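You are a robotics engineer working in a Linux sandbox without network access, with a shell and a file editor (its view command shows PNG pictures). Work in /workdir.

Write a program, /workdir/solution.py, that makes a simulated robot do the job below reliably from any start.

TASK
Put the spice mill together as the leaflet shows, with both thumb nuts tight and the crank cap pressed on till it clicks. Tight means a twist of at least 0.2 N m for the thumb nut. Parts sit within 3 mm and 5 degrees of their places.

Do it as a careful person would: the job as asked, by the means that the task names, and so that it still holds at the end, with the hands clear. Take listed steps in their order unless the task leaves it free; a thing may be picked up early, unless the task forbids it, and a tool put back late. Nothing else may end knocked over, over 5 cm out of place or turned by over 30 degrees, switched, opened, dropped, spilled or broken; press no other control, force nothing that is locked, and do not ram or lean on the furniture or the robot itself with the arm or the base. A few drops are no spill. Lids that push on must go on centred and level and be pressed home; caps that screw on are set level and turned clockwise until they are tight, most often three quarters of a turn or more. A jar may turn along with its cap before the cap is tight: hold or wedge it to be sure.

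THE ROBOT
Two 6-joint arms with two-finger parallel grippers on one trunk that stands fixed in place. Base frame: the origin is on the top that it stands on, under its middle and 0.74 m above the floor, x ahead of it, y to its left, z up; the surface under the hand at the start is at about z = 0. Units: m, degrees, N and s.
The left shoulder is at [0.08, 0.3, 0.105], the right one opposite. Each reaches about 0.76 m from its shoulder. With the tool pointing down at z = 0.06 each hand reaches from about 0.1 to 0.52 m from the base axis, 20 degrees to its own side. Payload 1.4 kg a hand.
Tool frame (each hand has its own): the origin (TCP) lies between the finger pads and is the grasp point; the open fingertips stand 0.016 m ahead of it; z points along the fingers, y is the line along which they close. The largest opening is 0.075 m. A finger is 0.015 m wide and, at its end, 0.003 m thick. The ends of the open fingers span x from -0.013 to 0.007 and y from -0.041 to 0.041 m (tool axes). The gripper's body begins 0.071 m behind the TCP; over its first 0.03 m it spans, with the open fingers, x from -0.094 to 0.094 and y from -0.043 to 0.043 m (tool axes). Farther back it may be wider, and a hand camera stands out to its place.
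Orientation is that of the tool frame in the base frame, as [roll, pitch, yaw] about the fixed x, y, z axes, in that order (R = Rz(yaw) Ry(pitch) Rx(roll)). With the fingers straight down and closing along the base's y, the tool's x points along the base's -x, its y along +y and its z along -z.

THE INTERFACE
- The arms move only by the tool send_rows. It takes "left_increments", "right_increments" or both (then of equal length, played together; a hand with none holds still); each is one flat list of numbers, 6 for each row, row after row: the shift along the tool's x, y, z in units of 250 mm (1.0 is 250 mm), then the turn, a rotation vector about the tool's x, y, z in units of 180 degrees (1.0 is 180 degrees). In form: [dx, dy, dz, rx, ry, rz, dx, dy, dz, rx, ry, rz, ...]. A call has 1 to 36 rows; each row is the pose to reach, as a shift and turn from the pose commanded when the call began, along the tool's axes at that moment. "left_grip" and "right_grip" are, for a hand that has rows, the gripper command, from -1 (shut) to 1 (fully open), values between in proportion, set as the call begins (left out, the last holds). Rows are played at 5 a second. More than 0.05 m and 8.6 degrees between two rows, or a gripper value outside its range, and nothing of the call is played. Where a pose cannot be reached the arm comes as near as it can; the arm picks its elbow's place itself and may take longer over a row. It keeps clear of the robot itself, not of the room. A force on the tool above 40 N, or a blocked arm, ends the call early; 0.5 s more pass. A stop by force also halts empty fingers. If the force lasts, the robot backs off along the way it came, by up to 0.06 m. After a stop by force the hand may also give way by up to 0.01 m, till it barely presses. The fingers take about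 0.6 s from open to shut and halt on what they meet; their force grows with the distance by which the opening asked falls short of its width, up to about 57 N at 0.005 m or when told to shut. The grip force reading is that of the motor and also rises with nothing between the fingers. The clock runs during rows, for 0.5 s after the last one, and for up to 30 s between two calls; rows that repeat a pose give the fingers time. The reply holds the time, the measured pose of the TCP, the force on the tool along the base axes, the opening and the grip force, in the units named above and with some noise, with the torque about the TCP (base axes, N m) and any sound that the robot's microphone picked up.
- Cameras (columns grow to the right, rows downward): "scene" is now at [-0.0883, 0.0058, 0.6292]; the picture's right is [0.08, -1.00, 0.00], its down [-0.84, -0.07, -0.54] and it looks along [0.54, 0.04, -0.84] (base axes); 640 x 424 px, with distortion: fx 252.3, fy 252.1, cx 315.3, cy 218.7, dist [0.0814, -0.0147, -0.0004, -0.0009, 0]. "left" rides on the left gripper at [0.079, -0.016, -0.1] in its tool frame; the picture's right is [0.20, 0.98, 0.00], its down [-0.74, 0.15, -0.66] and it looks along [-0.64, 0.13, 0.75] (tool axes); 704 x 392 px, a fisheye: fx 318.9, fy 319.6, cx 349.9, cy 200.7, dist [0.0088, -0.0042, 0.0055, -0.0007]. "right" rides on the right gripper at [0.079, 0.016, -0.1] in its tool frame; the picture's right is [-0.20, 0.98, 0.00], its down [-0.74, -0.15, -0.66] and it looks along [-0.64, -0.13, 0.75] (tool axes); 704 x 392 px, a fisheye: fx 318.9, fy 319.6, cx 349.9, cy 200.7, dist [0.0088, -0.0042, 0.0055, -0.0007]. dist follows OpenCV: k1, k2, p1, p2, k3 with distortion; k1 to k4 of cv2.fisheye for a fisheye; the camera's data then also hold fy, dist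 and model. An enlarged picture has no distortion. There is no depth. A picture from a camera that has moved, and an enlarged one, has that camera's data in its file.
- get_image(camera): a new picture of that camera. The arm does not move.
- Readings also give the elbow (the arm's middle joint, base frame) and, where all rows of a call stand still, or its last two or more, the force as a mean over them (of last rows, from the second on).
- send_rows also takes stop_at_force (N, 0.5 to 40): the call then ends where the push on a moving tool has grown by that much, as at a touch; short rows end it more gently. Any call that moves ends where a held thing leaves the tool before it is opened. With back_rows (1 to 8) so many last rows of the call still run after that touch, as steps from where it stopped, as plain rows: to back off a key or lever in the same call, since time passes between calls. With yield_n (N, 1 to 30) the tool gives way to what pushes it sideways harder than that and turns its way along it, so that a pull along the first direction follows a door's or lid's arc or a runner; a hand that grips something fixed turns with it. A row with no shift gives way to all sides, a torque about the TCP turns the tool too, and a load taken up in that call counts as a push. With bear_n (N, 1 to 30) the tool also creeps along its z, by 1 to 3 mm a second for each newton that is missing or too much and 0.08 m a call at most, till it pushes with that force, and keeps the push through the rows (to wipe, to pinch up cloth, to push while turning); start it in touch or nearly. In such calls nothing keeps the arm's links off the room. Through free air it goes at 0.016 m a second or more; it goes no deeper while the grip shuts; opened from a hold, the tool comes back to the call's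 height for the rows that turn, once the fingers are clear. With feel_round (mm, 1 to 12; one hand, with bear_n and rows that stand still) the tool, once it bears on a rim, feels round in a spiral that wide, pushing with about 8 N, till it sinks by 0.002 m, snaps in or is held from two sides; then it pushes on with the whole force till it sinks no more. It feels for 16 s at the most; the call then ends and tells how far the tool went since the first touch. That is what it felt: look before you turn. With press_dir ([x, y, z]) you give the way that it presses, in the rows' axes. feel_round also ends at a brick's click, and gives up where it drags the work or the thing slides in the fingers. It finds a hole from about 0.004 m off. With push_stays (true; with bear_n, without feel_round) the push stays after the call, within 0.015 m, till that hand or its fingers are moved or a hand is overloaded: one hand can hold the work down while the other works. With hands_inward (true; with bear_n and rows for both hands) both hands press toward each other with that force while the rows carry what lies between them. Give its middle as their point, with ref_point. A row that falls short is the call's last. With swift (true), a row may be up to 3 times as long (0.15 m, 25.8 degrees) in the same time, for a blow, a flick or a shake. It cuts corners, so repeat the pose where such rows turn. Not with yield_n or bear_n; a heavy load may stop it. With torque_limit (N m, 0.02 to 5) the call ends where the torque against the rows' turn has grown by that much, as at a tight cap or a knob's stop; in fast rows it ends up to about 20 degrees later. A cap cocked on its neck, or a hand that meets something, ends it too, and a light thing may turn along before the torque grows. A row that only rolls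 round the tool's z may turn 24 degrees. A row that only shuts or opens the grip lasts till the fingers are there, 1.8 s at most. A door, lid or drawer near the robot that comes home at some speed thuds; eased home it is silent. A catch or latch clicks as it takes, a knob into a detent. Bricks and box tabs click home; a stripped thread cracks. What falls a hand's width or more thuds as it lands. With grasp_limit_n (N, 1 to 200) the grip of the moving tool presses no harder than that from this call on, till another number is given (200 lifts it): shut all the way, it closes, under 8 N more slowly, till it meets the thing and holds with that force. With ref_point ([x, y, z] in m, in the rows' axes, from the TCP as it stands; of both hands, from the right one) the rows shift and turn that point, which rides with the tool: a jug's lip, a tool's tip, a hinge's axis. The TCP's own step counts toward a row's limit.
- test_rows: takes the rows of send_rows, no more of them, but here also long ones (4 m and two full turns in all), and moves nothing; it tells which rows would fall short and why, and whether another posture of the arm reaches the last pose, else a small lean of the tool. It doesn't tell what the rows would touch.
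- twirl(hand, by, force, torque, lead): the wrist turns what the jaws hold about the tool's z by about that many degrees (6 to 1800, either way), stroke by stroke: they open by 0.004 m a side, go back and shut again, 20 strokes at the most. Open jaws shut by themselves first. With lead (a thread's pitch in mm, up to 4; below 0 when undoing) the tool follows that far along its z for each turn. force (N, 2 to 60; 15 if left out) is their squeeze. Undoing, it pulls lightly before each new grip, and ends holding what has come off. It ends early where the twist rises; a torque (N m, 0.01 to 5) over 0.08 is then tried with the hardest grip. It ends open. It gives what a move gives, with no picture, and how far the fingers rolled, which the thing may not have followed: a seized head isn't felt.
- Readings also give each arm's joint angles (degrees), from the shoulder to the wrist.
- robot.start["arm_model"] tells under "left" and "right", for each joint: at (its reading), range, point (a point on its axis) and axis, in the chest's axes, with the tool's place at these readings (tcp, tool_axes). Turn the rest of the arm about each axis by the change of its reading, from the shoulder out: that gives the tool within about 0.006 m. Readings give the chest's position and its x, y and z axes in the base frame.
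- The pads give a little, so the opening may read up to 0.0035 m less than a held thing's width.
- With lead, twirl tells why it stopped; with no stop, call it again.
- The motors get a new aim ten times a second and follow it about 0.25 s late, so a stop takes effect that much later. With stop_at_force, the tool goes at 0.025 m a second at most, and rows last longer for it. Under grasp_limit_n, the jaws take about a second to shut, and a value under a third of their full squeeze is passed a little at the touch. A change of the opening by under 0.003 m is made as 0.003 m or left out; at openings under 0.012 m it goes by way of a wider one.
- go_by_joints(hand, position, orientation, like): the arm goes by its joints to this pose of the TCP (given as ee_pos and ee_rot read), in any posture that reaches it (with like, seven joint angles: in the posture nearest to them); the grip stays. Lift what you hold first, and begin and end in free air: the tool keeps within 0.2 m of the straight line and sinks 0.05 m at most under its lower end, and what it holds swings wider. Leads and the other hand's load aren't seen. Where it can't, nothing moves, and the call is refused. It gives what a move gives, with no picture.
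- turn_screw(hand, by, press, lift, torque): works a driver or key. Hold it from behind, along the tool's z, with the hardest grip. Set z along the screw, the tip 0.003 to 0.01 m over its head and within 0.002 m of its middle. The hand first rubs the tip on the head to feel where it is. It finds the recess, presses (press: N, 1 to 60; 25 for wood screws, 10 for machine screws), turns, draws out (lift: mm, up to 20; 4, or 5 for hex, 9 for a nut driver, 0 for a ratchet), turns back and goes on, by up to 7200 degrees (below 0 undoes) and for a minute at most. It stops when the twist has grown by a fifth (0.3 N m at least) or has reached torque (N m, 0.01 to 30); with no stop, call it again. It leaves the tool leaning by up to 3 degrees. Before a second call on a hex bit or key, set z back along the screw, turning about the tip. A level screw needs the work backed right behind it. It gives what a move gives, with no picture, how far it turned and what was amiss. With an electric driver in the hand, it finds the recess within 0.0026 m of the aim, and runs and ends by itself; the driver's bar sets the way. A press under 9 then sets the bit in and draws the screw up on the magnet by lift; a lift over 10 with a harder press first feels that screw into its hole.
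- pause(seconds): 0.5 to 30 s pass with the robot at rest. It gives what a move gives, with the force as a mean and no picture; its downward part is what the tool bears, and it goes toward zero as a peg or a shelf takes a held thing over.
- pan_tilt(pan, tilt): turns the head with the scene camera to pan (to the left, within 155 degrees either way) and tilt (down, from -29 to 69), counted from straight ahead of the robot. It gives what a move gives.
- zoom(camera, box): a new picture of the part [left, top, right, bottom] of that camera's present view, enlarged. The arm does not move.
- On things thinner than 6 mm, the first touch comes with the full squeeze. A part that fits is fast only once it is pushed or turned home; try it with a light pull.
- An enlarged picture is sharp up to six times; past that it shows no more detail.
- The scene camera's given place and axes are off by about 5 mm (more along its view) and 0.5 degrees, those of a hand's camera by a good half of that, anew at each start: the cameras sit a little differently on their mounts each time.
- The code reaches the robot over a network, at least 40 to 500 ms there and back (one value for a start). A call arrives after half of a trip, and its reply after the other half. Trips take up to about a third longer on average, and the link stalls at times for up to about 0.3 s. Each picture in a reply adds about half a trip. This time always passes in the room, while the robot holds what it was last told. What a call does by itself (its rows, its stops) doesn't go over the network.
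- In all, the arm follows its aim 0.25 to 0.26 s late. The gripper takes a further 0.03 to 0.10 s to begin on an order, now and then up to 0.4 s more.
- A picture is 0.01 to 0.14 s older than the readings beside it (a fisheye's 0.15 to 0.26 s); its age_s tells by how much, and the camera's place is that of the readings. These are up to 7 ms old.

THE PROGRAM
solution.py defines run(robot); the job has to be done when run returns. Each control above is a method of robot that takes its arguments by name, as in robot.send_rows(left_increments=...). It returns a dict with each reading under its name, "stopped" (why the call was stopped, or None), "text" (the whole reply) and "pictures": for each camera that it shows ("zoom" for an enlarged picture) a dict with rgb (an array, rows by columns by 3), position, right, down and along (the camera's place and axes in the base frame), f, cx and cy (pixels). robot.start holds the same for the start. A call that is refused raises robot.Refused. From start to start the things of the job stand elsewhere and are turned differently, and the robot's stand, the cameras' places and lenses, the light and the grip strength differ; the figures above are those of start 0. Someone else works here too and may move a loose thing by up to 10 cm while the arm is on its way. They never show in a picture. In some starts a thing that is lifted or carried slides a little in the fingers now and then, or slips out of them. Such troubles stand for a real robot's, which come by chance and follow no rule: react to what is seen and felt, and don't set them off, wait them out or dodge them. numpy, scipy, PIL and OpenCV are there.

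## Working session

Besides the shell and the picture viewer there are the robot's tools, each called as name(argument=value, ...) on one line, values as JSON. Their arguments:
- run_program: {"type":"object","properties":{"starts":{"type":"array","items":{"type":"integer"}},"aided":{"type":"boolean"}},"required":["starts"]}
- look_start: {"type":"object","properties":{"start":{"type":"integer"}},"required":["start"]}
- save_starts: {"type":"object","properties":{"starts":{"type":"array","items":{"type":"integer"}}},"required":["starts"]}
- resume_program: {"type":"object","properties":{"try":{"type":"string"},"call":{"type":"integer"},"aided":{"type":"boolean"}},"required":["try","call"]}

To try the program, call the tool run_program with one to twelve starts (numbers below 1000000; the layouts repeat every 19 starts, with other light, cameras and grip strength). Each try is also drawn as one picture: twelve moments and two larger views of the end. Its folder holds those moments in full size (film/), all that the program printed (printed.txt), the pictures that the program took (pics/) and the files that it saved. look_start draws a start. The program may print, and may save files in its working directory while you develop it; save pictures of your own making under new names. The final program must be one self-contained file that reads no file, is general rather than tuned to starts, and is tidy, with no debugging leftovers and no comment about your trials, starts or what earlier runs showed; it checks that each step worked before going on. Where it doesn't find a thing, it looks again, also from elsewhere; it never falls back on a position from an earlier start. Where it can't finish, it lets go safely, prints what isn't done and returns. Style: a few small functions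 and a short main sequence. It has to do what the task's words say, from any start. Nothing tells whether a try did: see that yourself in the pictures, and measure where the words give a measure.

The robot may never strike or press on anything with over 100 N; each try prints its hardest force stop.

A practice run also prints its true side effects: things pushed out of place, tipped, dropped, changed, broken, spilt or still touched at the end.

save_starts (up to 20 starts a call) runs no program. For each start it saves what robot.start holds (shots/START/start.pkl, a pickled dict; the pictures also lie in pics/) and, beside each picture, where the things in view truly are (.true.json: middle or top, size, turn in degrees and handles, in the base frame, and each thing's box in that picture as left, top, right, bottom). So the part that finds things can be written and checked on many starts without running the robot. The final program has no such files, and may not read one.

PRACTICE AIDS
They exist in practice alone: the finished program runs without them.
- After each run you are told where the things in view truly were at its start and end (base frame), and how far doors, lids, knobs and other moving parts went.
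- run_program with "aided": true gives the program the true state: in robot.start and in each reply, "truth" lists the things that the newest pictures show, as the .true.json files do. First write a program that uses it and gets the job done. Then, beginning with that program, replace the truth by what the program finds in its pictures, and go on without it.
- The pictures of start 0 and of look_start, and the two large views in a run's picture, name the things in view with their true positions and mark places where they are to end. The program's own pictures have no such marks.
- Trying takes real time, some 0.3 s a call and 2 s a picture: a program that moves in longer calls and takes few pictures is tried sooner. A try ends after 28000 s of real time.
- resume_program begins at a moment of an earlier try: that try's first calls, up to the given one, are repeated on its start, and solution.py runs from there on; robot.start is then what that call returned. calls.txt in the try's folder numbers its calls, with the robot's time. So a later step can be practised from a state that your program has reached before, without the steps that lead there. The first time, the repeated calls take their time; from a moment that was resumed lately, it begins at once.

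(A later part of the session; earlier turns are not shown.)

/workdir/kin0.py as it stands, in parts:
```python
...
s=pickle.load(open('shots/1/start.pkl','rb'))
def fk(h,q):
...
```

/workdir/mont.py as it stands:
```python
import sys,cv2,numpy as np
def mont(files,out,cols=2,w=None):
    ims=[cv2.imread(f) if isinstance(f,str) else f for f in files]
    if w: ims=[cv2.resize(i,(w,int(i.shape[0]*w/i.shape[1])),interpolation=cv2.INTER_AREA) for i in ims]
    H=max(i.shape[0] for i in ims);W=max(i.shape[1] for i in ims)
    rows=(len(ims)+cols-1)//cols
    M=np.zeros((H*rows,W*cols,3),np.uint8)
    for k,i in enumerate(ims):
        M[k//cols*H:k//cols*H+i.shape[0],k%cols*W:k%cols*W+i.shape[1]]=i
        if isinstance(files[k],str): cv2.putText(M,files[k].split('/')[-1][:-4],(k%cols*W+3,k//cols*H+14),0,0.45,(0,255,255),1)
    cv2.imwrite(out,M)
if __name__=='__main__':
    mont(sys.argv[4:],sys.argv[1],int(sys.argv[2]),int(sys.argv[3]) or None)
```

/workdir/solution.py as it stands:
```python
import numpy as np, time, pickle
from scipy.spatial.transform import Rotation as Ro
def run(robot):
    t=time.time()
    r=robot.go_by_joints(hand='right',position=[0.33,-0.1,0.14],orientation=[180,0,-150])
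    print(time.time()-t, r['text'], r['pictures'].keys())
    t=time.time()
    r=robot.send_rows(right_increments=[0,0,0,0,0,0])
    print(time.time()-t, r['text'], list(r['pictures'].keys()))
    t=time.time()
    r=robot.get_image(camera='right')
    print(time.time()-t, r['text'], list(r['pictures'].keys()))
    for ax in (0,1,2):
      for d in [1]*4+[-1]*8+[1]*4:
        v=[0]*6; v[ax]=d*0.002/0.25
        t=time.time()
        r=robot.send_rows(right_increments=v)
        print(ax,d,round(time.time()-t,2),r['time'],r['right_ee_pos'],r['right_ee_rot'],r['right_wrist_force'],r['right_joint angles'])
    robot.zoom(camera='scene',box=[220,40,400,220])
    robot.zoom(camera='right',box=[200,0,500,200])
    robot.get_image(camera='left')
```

View /workdir/tmp/a.png

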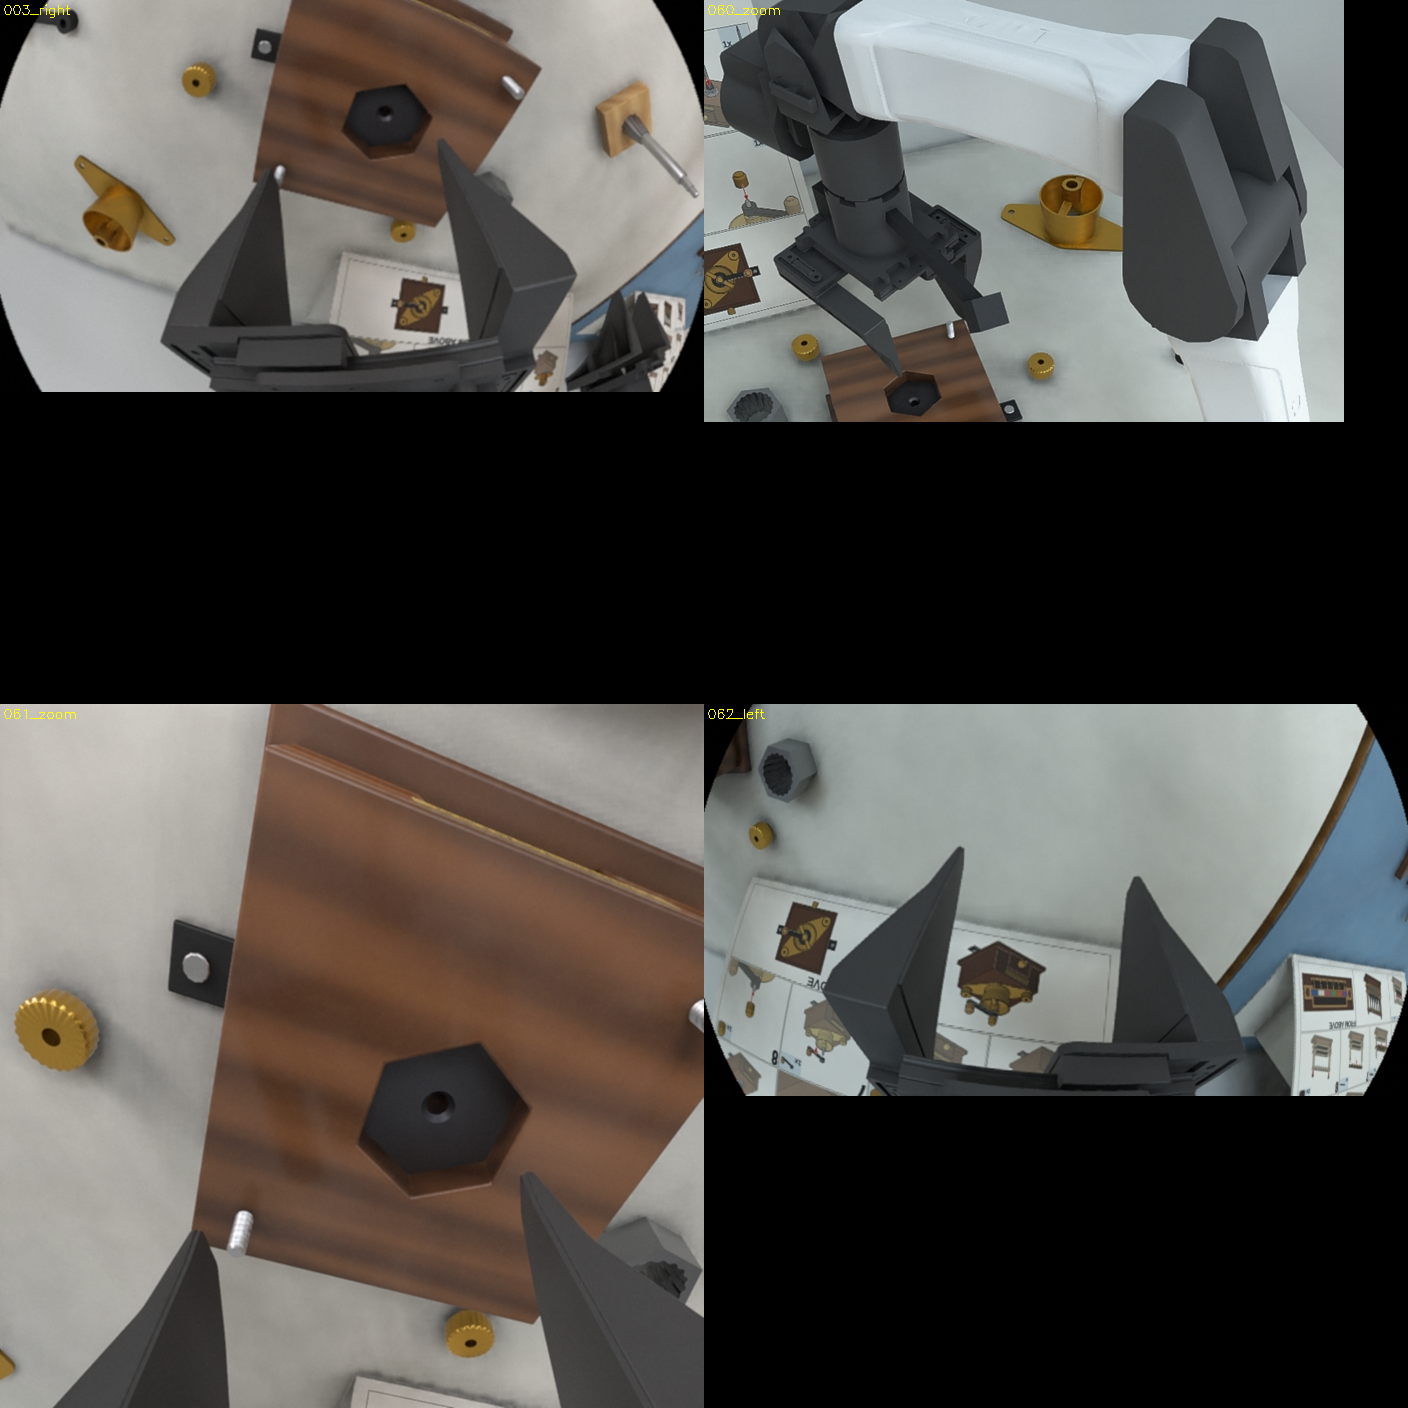

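View /workdir/runs/005_start1/film.png

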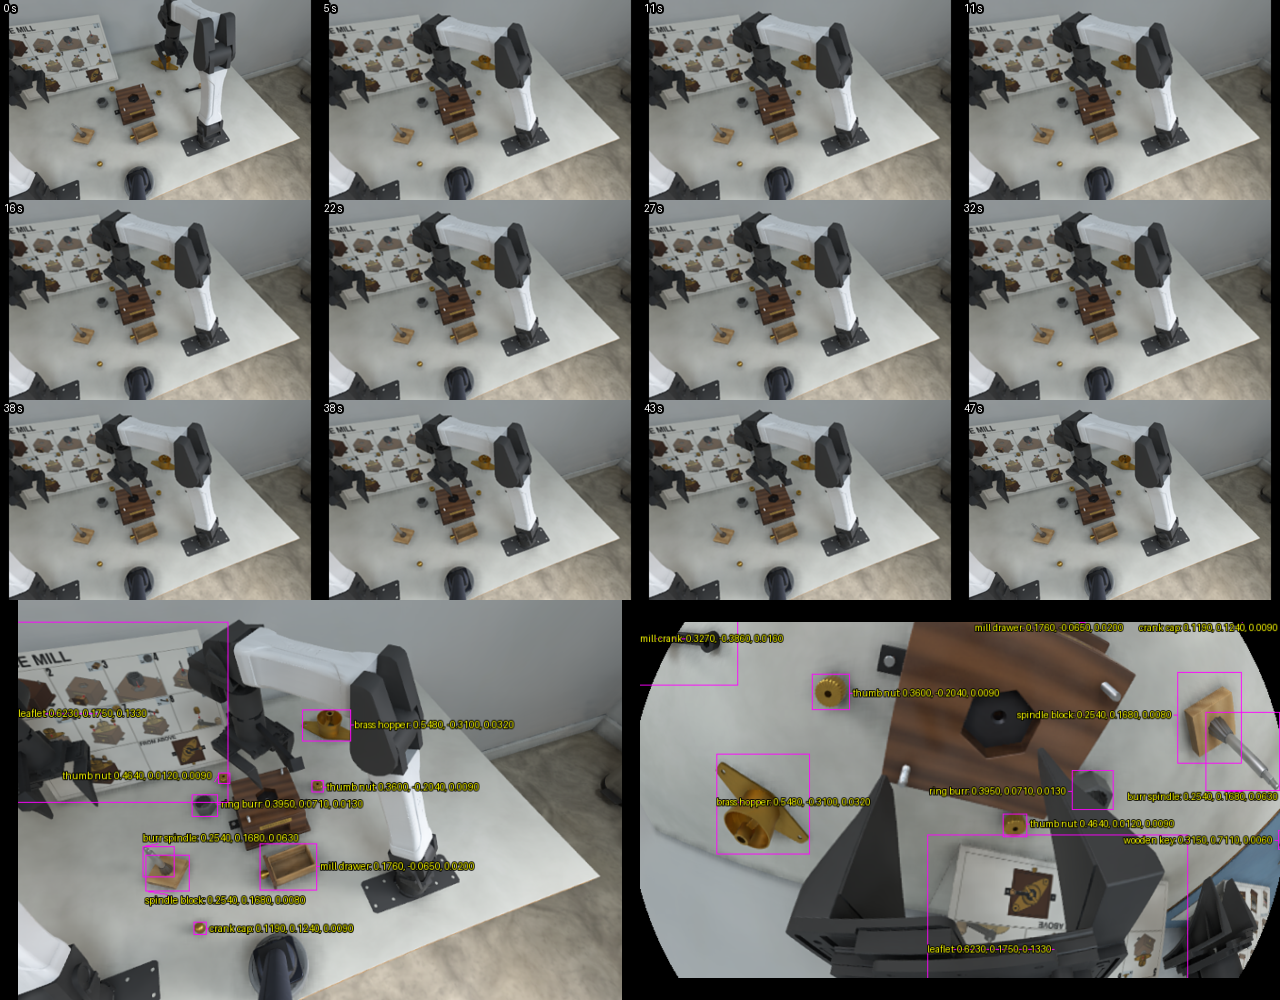

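```bash
cd /workdir; mkdir -p src exp; cat > src/core0.py <<'E'
import time, pickle
import cv2
import numpy as np
from scipy.spatial.transform import Rotation

MM = 0.001
DOWN = np.diag([-1.0, 1.0, -1.0])
JOINTS = [0, 1, 3, 4, 5, 6]

def pose(p=(0, 0, 0), x=0.0, y=0.0, z=0.0):
    T = np.eye(4)
    T[:3, :3] = Rotation.from_euler("xyz", [x, y, z], degrees=True).as_matrix()
    T[:3, 3] = p
    return T
inv = np.linalg.inv
def apply(T, pts):
    return np.asarray(pts) @ T[:3, :3].T + T[:3, 3]
def twist(v):
    T = np.eye(4); T[:3,:3]=Rotation.from_rotvec(v[3:]).as_matrix(); T[:3,3]=v[:3]; return T
def untwist(T):
    return np.r_[T[:3,3], Rotation.from_matrix(T[:3,:3]).as_rotvec()]

TOOL = pose((-0.044, 0, -0.1663), y=180)
def forward(side, q):
    """side +1 left"""
    return (pose((0.06, 0.3*side, 0.105), z=-side*q[0]) @ pose((0.02, 0, 0), y=q[1]) @ pose((0, 0, 0.264), y=q[2]-90)
            @ pose((0.245, 0, 0.06), y=q[3]-90) @ pose((0, 0, -0.074), x=side*(q[4]-90)) @ pose(z=side*q[5]) @ TOOL)
def inverse(side, T):
    W = T @ inv(TOOL)
    x, y, z = W[:3, 3] - (0.06, 0.3*side, 0.105)
    a = np.arctan2(y, x)
    pitch, b, c = Rotation.from_matrix(pose(z=-np.degrees(a))[:3, :3] @ W[:3, :3]).as_euler("YXZ")
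    r, z = np.hypot(x, y) - 0.02 + 0.074*np.sin(pitch), z + 0.074*np.cos(pitch)
    d, fore = np.hypot(r, z), np.hypot(0.245, 0.06)
    q2 = np.arctan2(r, z) - np.arccos(np.clip((0.264**2 + d*d - fore**2)/(2*0.264*d), -1, 1))
    q4 = np.arccos(np.clip((d*d - 0.264**2 - fore**2)/(2*0.264*fore), -1, 1)) + np.arctan2(0.06, 0.245)
    return np.degrees([-side*a, q2, q4, np.pi + pitch - q2 - q4, np.pi/2 + side*b, side*c])
LOW=np.array([-148,-88,2,-88,2,-118.]);HIGH=np.array([173,118,175,88,178,118.])

class Arm:
    def __init__(s, robot, name):
        s.robot, s.name, s.side = robot, name, 1 if name == 'left' else -1
        s.read(robot.start); s.cmd = None
    def read(s, r):
        s.r = r
        s.T = pose(r[s.name+'_ee_pos'], *r[s.name+'_ee_rot'])
        s.q = np.array(r[s.name+'_joint angles'])[JOINTS]
        return r
    def jump(s, T):
        s.read(s.robot.go_by_joints(hand=s.name, position=T[:3,3].tolist(), orientation=Rotation.from_matrix(T[:3,:3]).as_euler('xyz',degrees=True).tolist()))
        s.cmd = T
    def rows(s, poses, **kw):
        for k in range(0,len(poses),36):
            part=poses[k:k+36]
            v = [untwist(inv(s.cmd) @ T)/np.repeat([0.25, np.pi], 3) for T in part]
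            r = s.read(s.robot.send_rows(**{s.name+'_increments': np.ravel(v).tolist()}, **kw))
            s.cmd = part[-1]
            if r['stopped']: print('STOPPED',r['stopped']); break
        return r
    def joints(s, q, hold=0, **kw):
        q0 = inverse(s.side, s.cmd); q=np.array(q,float)
        n=1
        while True:
            P=[s.cmd]+[forward(s.side,q0+(q-q0)*k/n) for k in range(1,n+1)]
            d=np.array([untwist(inv(a)@b) for a,b in zip(P,P[1:])])
            if np.linalg.norm(d[:,:3],axis=1).max()<0.04 and np.linalg.norm(d[:,3:],axis=1).max()<0.14: break
            n+=1
        return s.rows(P[1:]+[P[-1]]*hold, **kw)
    def line(s, T, step=0.03, hold=0, **kw):
        d=untwist(inv(s.cmd)@T); n=int(max(np.linalg.norm(d[:3])/step,np.linalg.norm(d[3:])/0.14))+1
        return s.rows([s.cmd@twist(d*k/n) for k in range(1,n+1)]+[T]*hold, **kw)

def project(pic, pts, T=None):
    R=np.array([pic['right'],pic['down'],pic['along']])
    c=(np.asarray(pts,float)-pic['position'])@R.T
    m=pic.get('model')
    if m=='fisheye':
        r=np.hypot(c[...,0],c[...,1]); th=np.arctan2(r,c[...,2]); k=pic['dist']
        xy=c[...,:2]*(th*np.polyval([k[3],k[2],k[1],k[0],1],th*th)/np.maximum(r,1e-9))[...,None]
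    else:
        xy=c[...,:2]/c[...,2:]
        if m:
            k=pic['dist']; r2=(xy**2).sum(-1,keepdims=True); x,y=xy[...,:1],xy[...,1:]
            xy=xy*(1+k[0]*r2+k[1]*r2*r2+k[4]*r2**3)+np.concatenate([2*k[2]*x*y+k[3]*(r2+2*x*x),k[2]*(r2+2*y*y)+2*k[3]*x*y],-1)
    return xy*[pic['f'],pic.get('fy',pic['f'])]+[pic['cx'],pic['cy']]
def tool_down(p,yaw=0,tilt=0):
    return pose(p,z=yaw)@pose(y=-tilt)@pose(y=180)
E
cat > mk.sh <<'E'
#!/bin/bash
cat "$@" > /workdir/solution.py
E
chmod +x mk.sh
python3 - <<'E'
import sys; sys.path.insert(0,'src')
from core0 import *
import kin0
for h,sd in (('left',1),('right',-1)):
  for k in range(3):
    q=np.random.uniform([-60,-20,40,0,60,-100],[60,60,130,80,120,100])
    A=forward(sd,q);B=kin0.fk(h,np.insert(q,2,0))
    print(untwist(inv(A)@B).round(4),(inverse(sd,A)-q).round(3))
print(forward(1,[-95,-15,95,70,90,0]).round(3))
E
cat > exp/survey.py <<'E'
def run(robot):
    arms=[Arm(robot,n) for n in ('left','right')]
    log=[]
    for a in arms:
        a.cmd=pose((0.4,0.3*a.side,0.12),y=180)
        for q in ([0,0,88,75,90,0],[-95,-15,95,70,90,0]):
            a.joints(q); print(a.name,(inverse(a.side,a.cmd)-a.q).round(1))
    r=robot.pan_tilt(pan=0,tilt=58)
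    print(r['text'], r['pictures'].keys())
    r=robot.get_image(camera='scene'); pic=r['pictures']['scene']; log.append(r)
    for t in r['truth']:
        if t['name'] in ('leaflet','wooden key','spindle block'): continue
        u=project(pic,t['centre']); w=50
        log.append(robot.zoom(camera='scene',box=[int(u[0]-w),int(u[1]-w*.66),int(u[0]+w),int(u[1]+w*.66)]))
    im=pic['rgb'].astype(float); 
    m=((im[...,0]>1.35*im[...,1])&(im[...,0]<140)&(im[...,0]>1.4*im[...,2])).astype(np.float32); m[300:]=0;m[:,:170]=0
    m=cv2.GaussianBlur(m,(0,0),15); v,u=np.unravel_index(m.argmax(),m.shape); w=70
    log.append(robot.zoom(camera='scene',box=[int(u-w),int(v-w*.66),int(u+w),int(v+w*.66)]))
    pickle.dump(log,open('log.pkl','wb'))
E
./mk.sh src/core0.py exp/survey.py
```

```text
[ 0.      0.     -0.      0.0001  0.0001  0.    ] [ 0. -0.  0.  0.  0.  0.]
[ 0.      0.0001 -0.      0.      0.0001  0.    ] [-0. -0.  0. -0.  0.  0.]
[-0.0001 -0.0001 -0.     -0.0002 -0.      0.    ] [ 0. -0.  0.  0.  0. -0.]
[-0.      0.     -0.0001 -0.0001  0.      0.    ] [ 0. -0.  0. -0.  0.  0.]
[-0.     -0.     -0.     -0.     -0.      0.0001] [ 0.  0.  0. -0.  0.  0.]
[ 0.      0.     -0.     -0.      0.      0.0001] [-0.  0. -0. -0. -0.  0.]
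[[ 0.075 -0.996 -0.044  0.037]
 [-0.863 -0.087  0.498  0.564]
 [-0.5    0.    -0.866  0.232]
 [ 0.     0.     0.     1.   ]]
```

run_program(starts=[0,3,7], aided=true)

```text
start 0: the program ran to its end; ended at 15 s after 15 calls; force stops 0; side effects: none; picture: runs/006_start0/film.png
truly, at the start (base frame, m): mill drawer middle [0.131, 0.158, 0.02], turned -140.0 degrees; burr spindle middle [0.38, 0.508, 0.063], turned -83.0 degrees; brass hopper middle [0.539, -0.054, 0.032], turned 16.0 degrees; mill crank middle [0.138, 0.031, 0.016], turned -44.0 degrees; thumb nut middle [0.251, 0.034, 0.009], turned -29.0 degrees; thumb nut middle [0.133, -0.16, 0.009], turned -130.0 degrees; crank cap middle [0.415, 0.32, 0.009], turned -14.0 degrees; leaflet middle [0.581, 0.453, 0.133], turned -103.0 degrees; spindle block middle [0.38, 0.508, 0.008], turned -83.0 degrees
truly, at the end (base frame, m): mill drawer middle [0.131, 0.158, 0.02], turned -140.0 degrees; ring burr middle [0.183, 0.41, 0.013], turned 13.0 degrees; burr spindle middle [0.38, 0.508, 0.063], turned -83.0 degrees; brass hopper middle [0.539, -0.054, 0.032], turned 16.0 degrees; mill crank middle [0.138, 0.031, 0.016], turned -44.0 degrees; thumb nut middle [0.251, 0.034, 0.009], turned -29.0 degrees; thumb nut middle [0.133, -0.16, 0.009], turned -130.0 degrees; crank cap middle [0.415, 0.32, 0.009], turned -14.0 degrees; spindle block middle [0.38, 0.508, 0.008], turned -83.0 degrees
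left [-0.7 -0.4  0.7 -1.4  1.2 -1.2]
left [ 0.6  0.1 -1.2 -1.7 -0.9 -0.6]
right [-0.8 -0.8  2.3 -2.7  0.8 -1.1]
right [ 0.4  0.2  0.6 -2.9  0.7  0.3]
time: 10.7
left_ee_pos: [0.0327, 0.553, 0.2228]
left_ee_rot: [179.4, 27.2, -83.8]
left_wrist_force: [-0.4, 3.1, 2.6]
left_wrist_torque: [-0.09, 0.0, 0.09]
left_grip_width: 0.0749
left_grasp_force: 0.0
left_joint angles: [-95.7, -15.2, 0.0, 96.4, 71.6, 90.8, 0.4]
left_elbow: [0.0652, 0.2511, 0.36]
right_ee_pos: [0.0372, -0.5528, 0.232]
right_ee_rot: [179.5, 28.0, 84.9]
right_wrist_force: [1.3, -2.9, 3.0]
right_wrist_torque: [0.09, -0.04, 0.03]
right_grip_width: 0.0749
right_grasp_force: 0.0
right_joint angles: [-95.5, -15.3, 0.0, 94.4, 72.8, 89.3, -0.4]
right_elbow: [0.0649, -0.251, 0.3599]
chest position: [0.0001, 0.0001, 0.1049]
chest axes: [[1.0, 0.0, 0.0], [0.0, 1.0, 0.0], [0.0, 0.0, 1.0]]
head pan, tilt: [0.1, 57.9] dict_keys([])

start 3: the program ran to its end; ended at 17 s after 15 calls; force stops 0; side effects: none; picture: runs/006_start3/film.png
truly, at the start (base frame, m): mill drawer middle [0.306, 0.155, 0.02], turned -95.0 degrees; ring burr middle [0.147, 0.193, 0.013], turned -107.0 degrees; burr spindle middle [0.334, 0.295, 0.063], turned -103.0 degrees; brass hopper middle [0.427, -0.169, 0.032], turned 39.0 degrees; mill crank middle [0.198, -0.121, 0.016], turned -44.0 degrees; thumb nut middle [0.211, 0.078, 0.009], turned 63.0 degrees; thumb nut middle [0.42, -0.364, 0.009], turned -179.0 degrees; crank cap middle [0.255, 0.261, 0.009], turned 131.0 degrees; spindle block middle [0.334, 0.295, 0.008], turned -103.0 degrees; leaflet middle [0.578, 0.182, 0.133], turned -97.0 degrees
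truly, at the end (base frame, m): mill drawer middle [0.306, 0.155, 0.02], turned -95.0 degrees; ring burr middle [0.147, 0.193, 0.013], turned -107.0 degrees; burr spindle middle [0.334, 0.295, 0.063], turned -103.0 degrees; brass hopper middle [0.427, -0.169, 0.032], turned 39.0 degrees; mill crank middle [0.198, -0.121, 0.016], turned -44.0 degrees; thumb nut middle [0.211, 0.078, 0.009], turned 63.0 degrees; thumb nut middle [0.42, -0.364, 0.009], turned -179.0 degrees; crank cap middle [0.255, 0.261, 0.009], turned 131.0 degrees; wooden key middle [0.315, 0.761, 0.006], turned -87.0 degrees
left [-0.8 -0.2 -0.3 -0.5  1.1 -1.3]
left [ 1.8  1.  -3.3 -0.1 -0.3  0.3]
right [-0.6 -0.9  1.6 -2.1  1.1 -1. ]
right [ 0.8 -0.6  1.5 -3.4 -1.4 -0.2]
time: 11.4
left_ee_pos: [0.029, 0.5522, 0.2173]
left_ee_rot: [179.6, 27.5, -83.5]
left_wrist_force: [0.0, 2.6, 3.1]
left_wrist_torque: [-0.06, 0.01, 0.09]
left_grip_width: 0.0751
left_grasp_force: 0.0
left_joint angles: [-96.8, -16.0, 0.0, 98.4, 70.1, 90.2, -0.3]
left_elbow: [0.066, 0.2481, 0.3592]
right_ee_pos: [0.0299, -0.5538, 0.2326]
right_ee_rot: [-178.7, 27.5, 84.0]
right_wrist_force: [0.3, -2.4, 2.7]
right_wrist_torque: [0.11, 0.04, -0.09]
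right_grip_width: 0.0751
right_grasp_force: 0.0
right_joint angles: [-96.0, -14.4, 0.0, 93.5, 73.4, 91.3, 0.0]
right_elbow: [0.065, -0.2539, 0.361]
chest position: [0.0, -0.0001, 0.1051]
chest axes: [[1.0, 0.0, 0.0], [0.0, 1.0, 0.0], [0.0, 0.0, 1.0]]
head pan, tilt: [0.0, 58.0] dict_keys([])

start 7: the program ran to its end; ended at 14 s after 15 calls; force stops 0; side effects: none; picture: runs/006_start7/film.png
truly, at the start (base frame, m): mill drawer middle [0.358, 0.517, 0.02], turned -60.0 degrees; ring burr middle [0.424, 0.311, 0.013], turned 3.0 degrees; burr spindle middle [0.595, 0.216, 0.063], turned -119.0 degrees; brass hopper middle [0.358, 0.011, 0.032], turned 51.0 degrees; mill crank middle [0.241, 0.039, 0.016], turned -106.0 degrees; thumb nut middle [0.287, -0.119, 0.009], turned -146.0 degrees; thumb nut middle [0.063, 0.111, 0.009], turned 93.0 degrees; crank cap middle [0.554, 0.488, 0.009], turned 4.0 degrees; spindle block middle [0.595, 0.216, 0.008], turned -119.0 degrees; leaflet middle [0.715, 0.115, 0.133], turned -135.0 degrees
truly, at the end (base frame, m): mill drawer middle [0.358, 0.517, 0.02], turned -60.0 degrees; ring burr middle [0.424, 0.311, 0.013], turned 3.0 degrees; burr spindle middle [0.595, 0.216, 0.063], turned -119.0 degrees; brass hopper middle [0.358, 0.011, 0.032], turned 51.0 degrees; mill crank middle [0.241, 0.039, 0.016], turned -106.0 degrees; thumb nut middle [0.287, -0.119, 0.009], turned -146.0 degrees; thumb nut middle [0.063, 0.111, 0.009], turned 93.0 degrees; crank cap middle [0.554, 0.488, 0.009], turned 4.0 degrees
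left [-0.6 -0.3  0.3 -0.9  1.1 -1.2]
left [ 1.1  0.4 -2.4 -0.9 -0.7 -0.5]
right [-15.1  -1.5   2.9  -3.2  -2.1 -13.1]
right [ 4.4 12.9 -6.7 -7.6  1.   3.7]
time: 10.6
left_ee_pos: [0.0318, 0.5525, 0.2187]
left_ee_rot: [179.9, 27.1, -83.4]
left_wrist_force: [0.0, 2.4, 1.4]
left_wrist_torque: [-0.1, 0.01, 0.11]
left_grip_width: 0.0749
left_grasp_force: 0.1
left_joint angles: [-96.3, -15.5, 0.0, 97.5, 70.9, 90.2, 0.3]
left_elbow: [0.0661, 0.2499, 0.3588]
right_ee_pos: [0.0299, -0.4893, 0.2322]
right_ee_rot: [-179.2, 28.6, 85.8]
right_wrist_force: [1.6, -1.9, 3.3]
right_wrist_torque: [0.02, 0.04, -0.09]
right_grip_width: 0.0749
right_grasp_force: 0.1
right_joint angles: [-99.5, -27.9, 0.0, 101.7, 77.6, 88.3, -4.7]
right_elbow: [0.0769, -0.198, 0.3381]
chest position: [0.0001, -0.0001, 0.1049]
chest axes: [[1.0, 0.0, 0.0], [0.0, 1.0, 0.0], [0.0, 0.0, 1.0]]
head pan, tilt: [0.1, 58.0] dict_keys([])
```

```bash
cd /workdir; ls runs/*7 runs/*7/pics; python3 mont.py tmp/a.png 2 0 runs/00[678]*/pics/0*[1-9]_scene.png; ls runs/00[678]*/pics/*_scene.png
```

```text
runs/006_start7:
calls.txt
film
film.png
log.pkl
pics
printed.txt
solution.py

runs/006_start7/pics:
000_left.json
000_left.png
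000_right.json
000_right.png
000_scene.json
000_scene.png
007_scene.json
007_scene.png
008_zoom.json
008_zoom.png
009_zoom.json
009_zoom.png
010_zoom.json
010_zoom.png
011_zoom.json
011_zoom.png
012_zoom.json
012_zoom.png
013_zoom.json
013_zoom.png
014_zoom.json
014_zoom.png
015_zoom.json
015_zoom.png
016_zoom.json
016_zoom.png
runs/006_start0/pics/000_scene.png
runs/006_start0/pics/007_scene.png
runs/006_start3/pics/000_scene.png
runs/006_start3/pics/007_scene.png
runs/006_start7/pics/000_scene.png
runs/006_start7/pics/007_scene.png
```

```bash
cd /workdir; python3 mont.py tmp/a.png 2 0 runs/006*/pics/007_scene.png runs/006_start7/pics/016_zoom.png; python3 mont.py tmp/b.png 3 480 runs/006_start3/pics/*zoom.png; python3 -c "
import pickle
for i in range(19):
    s=pickle.load(open(f'shots/{i}/start.pkl','rb')); print(i,s['left_ee_pos'],s['left_ee_rot'],s['right_ee_pos'],s['right_ee_rot'])"
```

```text
0 [0.399, 0.2919, 0.119] [-178.8, 0.1, -179.5] [0.3992, -0.2931, 0.125] [179.1, 0.0, 179.6]
1 [0.398, 0.2923, 0.1152] [-178.9, -0.3, -179.7] [0.4001, -0.2926, 0.1225] [178.9, -0.3, 179.8]
2 [0.3984, 0.2932, 0.1156] [-179.0, 0.0, -179.6] [0.4014, -0.2927, 0.1227] [178.9, 0.0, 179.6]
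3 [0.3995, 0.2923, 0.1155] [-178.9, 0.1, -179.4] [0.3997, -0.2932, 0.1226] [178.9, -0.4, 179.5]
4 [0.3986, 0.2921, 0.108] [-178.7, -0.2, -179.7] [0.3996, -0.2927, 0.1225] [179.0, -0.4, 179.5]
5 [0.3994, 0.2927, 0.1107] [-178.8, 0.1, -179.5] [0.3988, -0.2933, 0.1227] [179.1, -0.6, 179.4]
6 [0.3983, 0.2924, 0.1167] [-178.9, -0.1, -179.6] [0.399, -0.2923, 0.1232] [178.8, -0.4, 179.6]
7 [0.4004, 0.2924, 0.1169] [-178.8, 0.4, -179.4] [0.3895, -0.2172, 0.1241] [179.1, -0.3, -179.1]
8 [0.4004, 0.2924, 0.1128] [-179.1, 0.3, -179.8] [0.3981, -0.295, 0.1279] [179.7, -0.2, 179.4]
9 [0.3991, 0.2926, 0.1162] [-179.0, 0.2, -179.6] [0.3989, -0.2923, 0.1232] [178.9, -0.5, 179.4]
10 [0.399, 0.2916, 0.1155] [-178.7, 0.1, -179.8] [0.4001, -0.2927, 0.1217] [178.9, -0.3, -179.2]
11 [0.3986, 0.2927, 0.1145] [-179.0, -0.1, -179.6] [0.4, -0.2922, 0.1228] [178.8, -0.3, 179.5]
12 [0.3986, 0.2929, 0.1157] [-179.0, -0.1, -179.5] [0.3995, -0.2918, 0.1228] [178.7, -0.4, 179.5]
13 [0.3955, 0.2923, 0.1205] [-178.9, -0.6, -179.8] [0.4, -0.2922, 0.1221] [179.0, -0.4, 179.7]
14 [0.3968, 0.2918, 0.1195] [-178.8, -0.3, -179.6] [0.3998, -0.2922, 0.1227] [178.7, -0.4, 179.6]
15 [0.4002, 0.2931, 0.1246] [-178.9, 0.1, -179.6] [0.4001, -0.2921, 0.1105] [179.1, 0.2, 179.7]
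16 [0.3999, 0.2915, 0.1159] [-178.7, 0.3, -179.8] [0.3986, -0.2929, 0.1221] [178.8, -0.5, -178.8]
17 [0.4003, 0.2929, 0.1133] [-178.9, 0.3, -179.4] [0.4003, -0.2925, 0.1218] [178.9, -0.4, 179.5]
18 [0.3989, 0.2913, 0.1155] [-178.7, 0.0, -179.8] [0.3982, -0.2923, 0.1224] [179.0, -0.7, 179.6]
```

View /workdir/tmp/a.png

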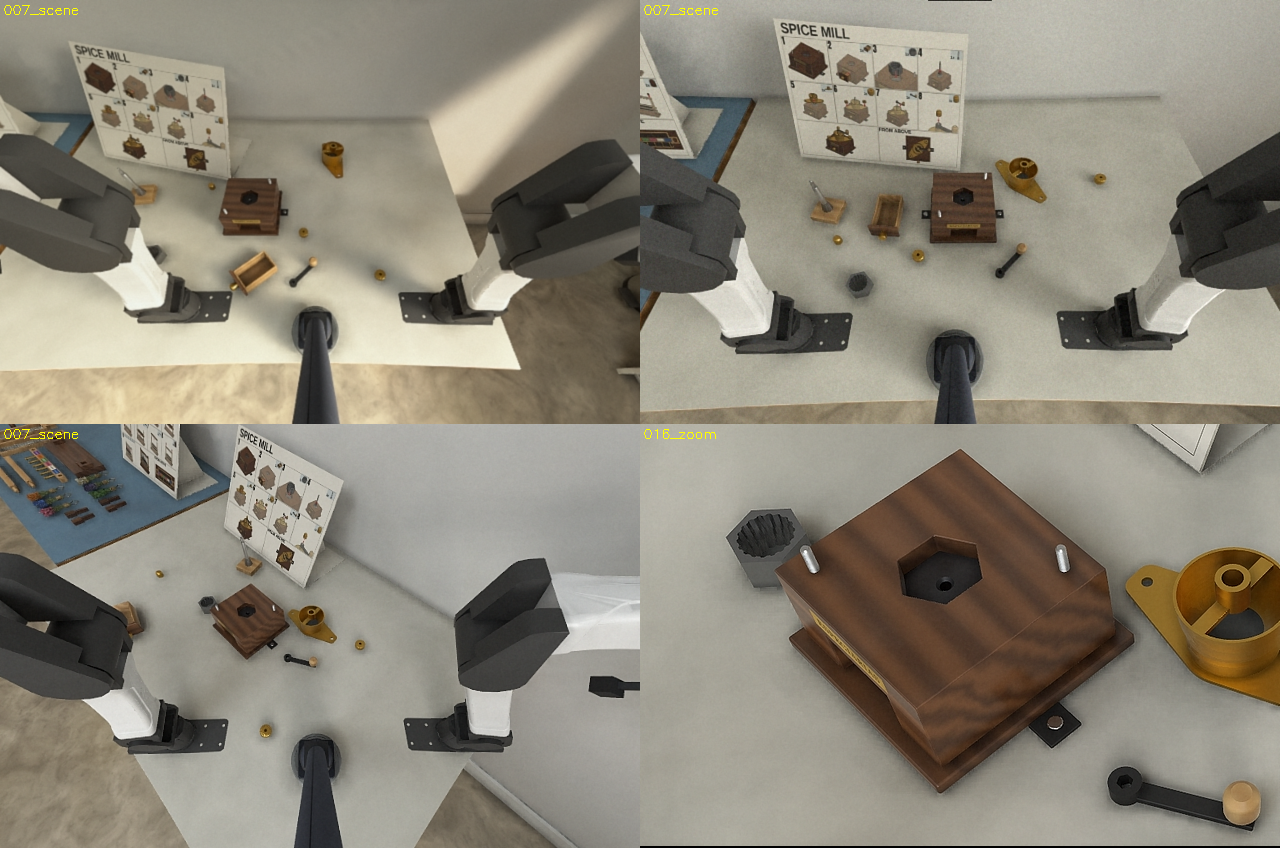

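View /workdir/tmp/b.png

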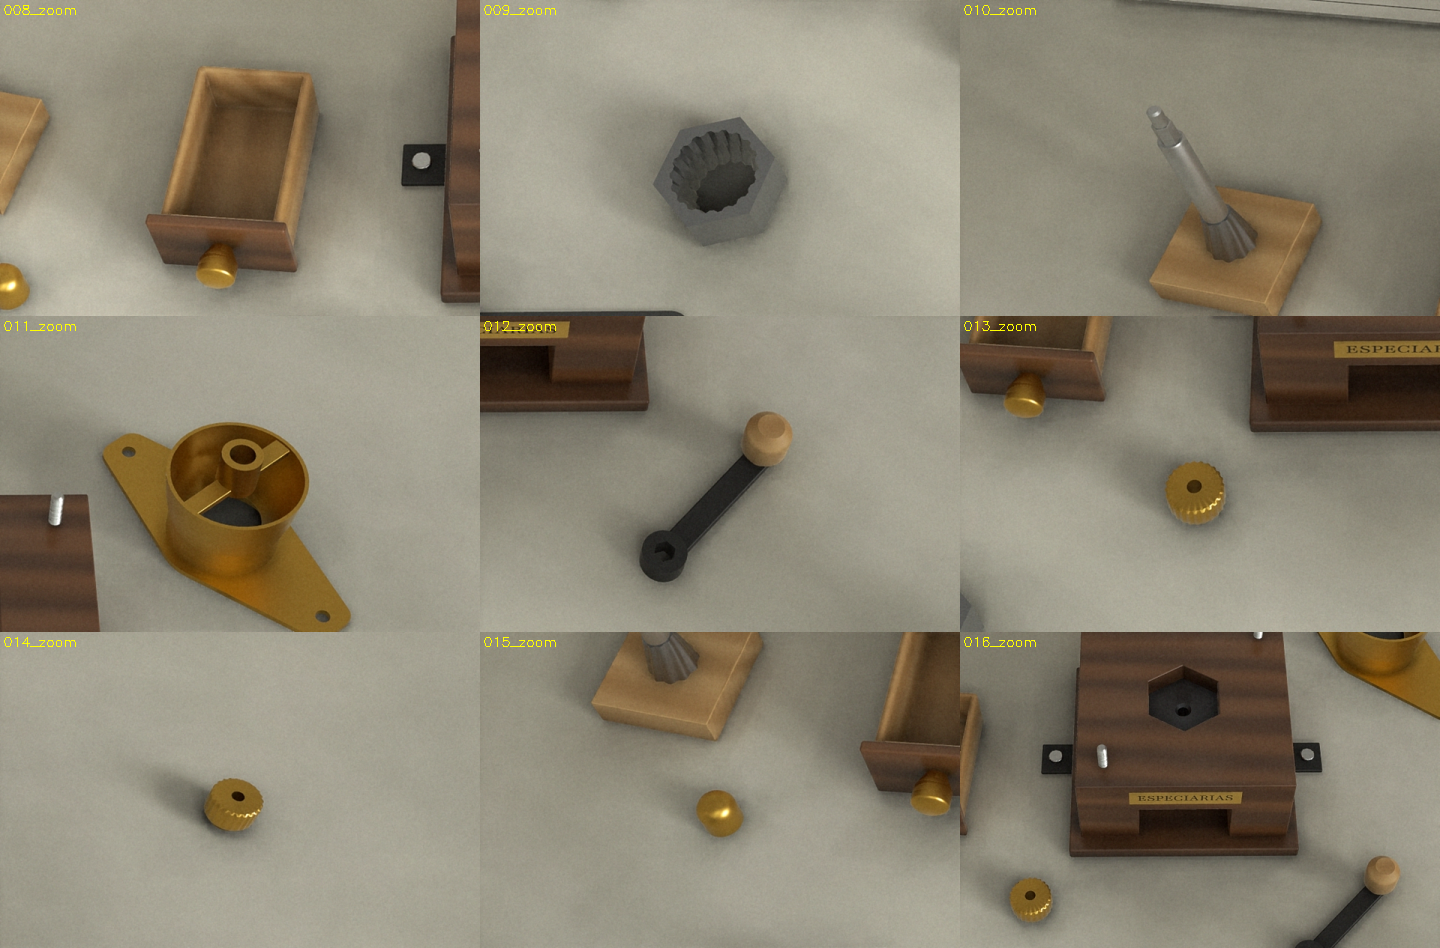

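```bash
cd /workdir; cat > exp/survey.py <<'E'
def run(robot):
    arms=[Arm(robot,n) for n in ('left','right')]
    log=[]
    for a in arms:
        a.cmd=a.T
        a.joints([a.q[0],0,88,75,90,0]); a.jump(forward(a.side,[-20,0,88,75,90,0]))
        a.joints([-70,-10,88,75,90,0]);a.joints([-135,10,75,75,90,0])
    r=robot.pan_tilt(pan=0,tilt=58)
    r=robot.get_image(camera='scene'); pic=r['pictures']['scene']; log.append(r)
    for t in r['truth']:
        if t['name'] in ('wooden key','spindle block'): continue
        u=project(pic,t['centre']); w=130 if t['name']=='leaflet' else 50
        try: log.append(robot.zoom(camera='scene',box=[max(0,int(u[0]-w)),max(0,int(u[1]-w*.66)),int(u[0]+w),int(u[1]+w*.66)]))
        except robot.Refused as e: print(e)
    im=pic['rgb'].astype(float); im=im/np.median(im[250:300,250:400].reshape(-1,3),0)
    m=((im[...,0]>1.25*im[...,1])&(im[...,0]<.8)&(im[...,0]<2.2*im[...,2])).astype(np.float32); m[300:]=0;m[:,:170]=0;m[:150]=0
    m=cv2.GaussianBlur(m,(0,0),15); v,u=np.unravel_index(m.argmax(),m.shape); w=85
    log.append(robot.zoom(camera='scene',box=[int(u-w),int(v-w*.66),int(u+w),int(v+w*.66)]))
    for y in (0.36,0,-0.36):
        for x in (0.48,0.18):
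            u=project(pic,[x,y,0]); w=110 if x<.3 else 95
            log.append(robot.zoom(camera='scene',box=[max(0,int(u[0]-w)),max(0,int(u[1]-w*.66)),int(u[0]+w),int(u[1]+w*.66)]))
    pickle.dump(log,open('log.pkl','wb'))
E
./mk.sh src/core0.py exp/survey.py
```

```text
(no output)
```

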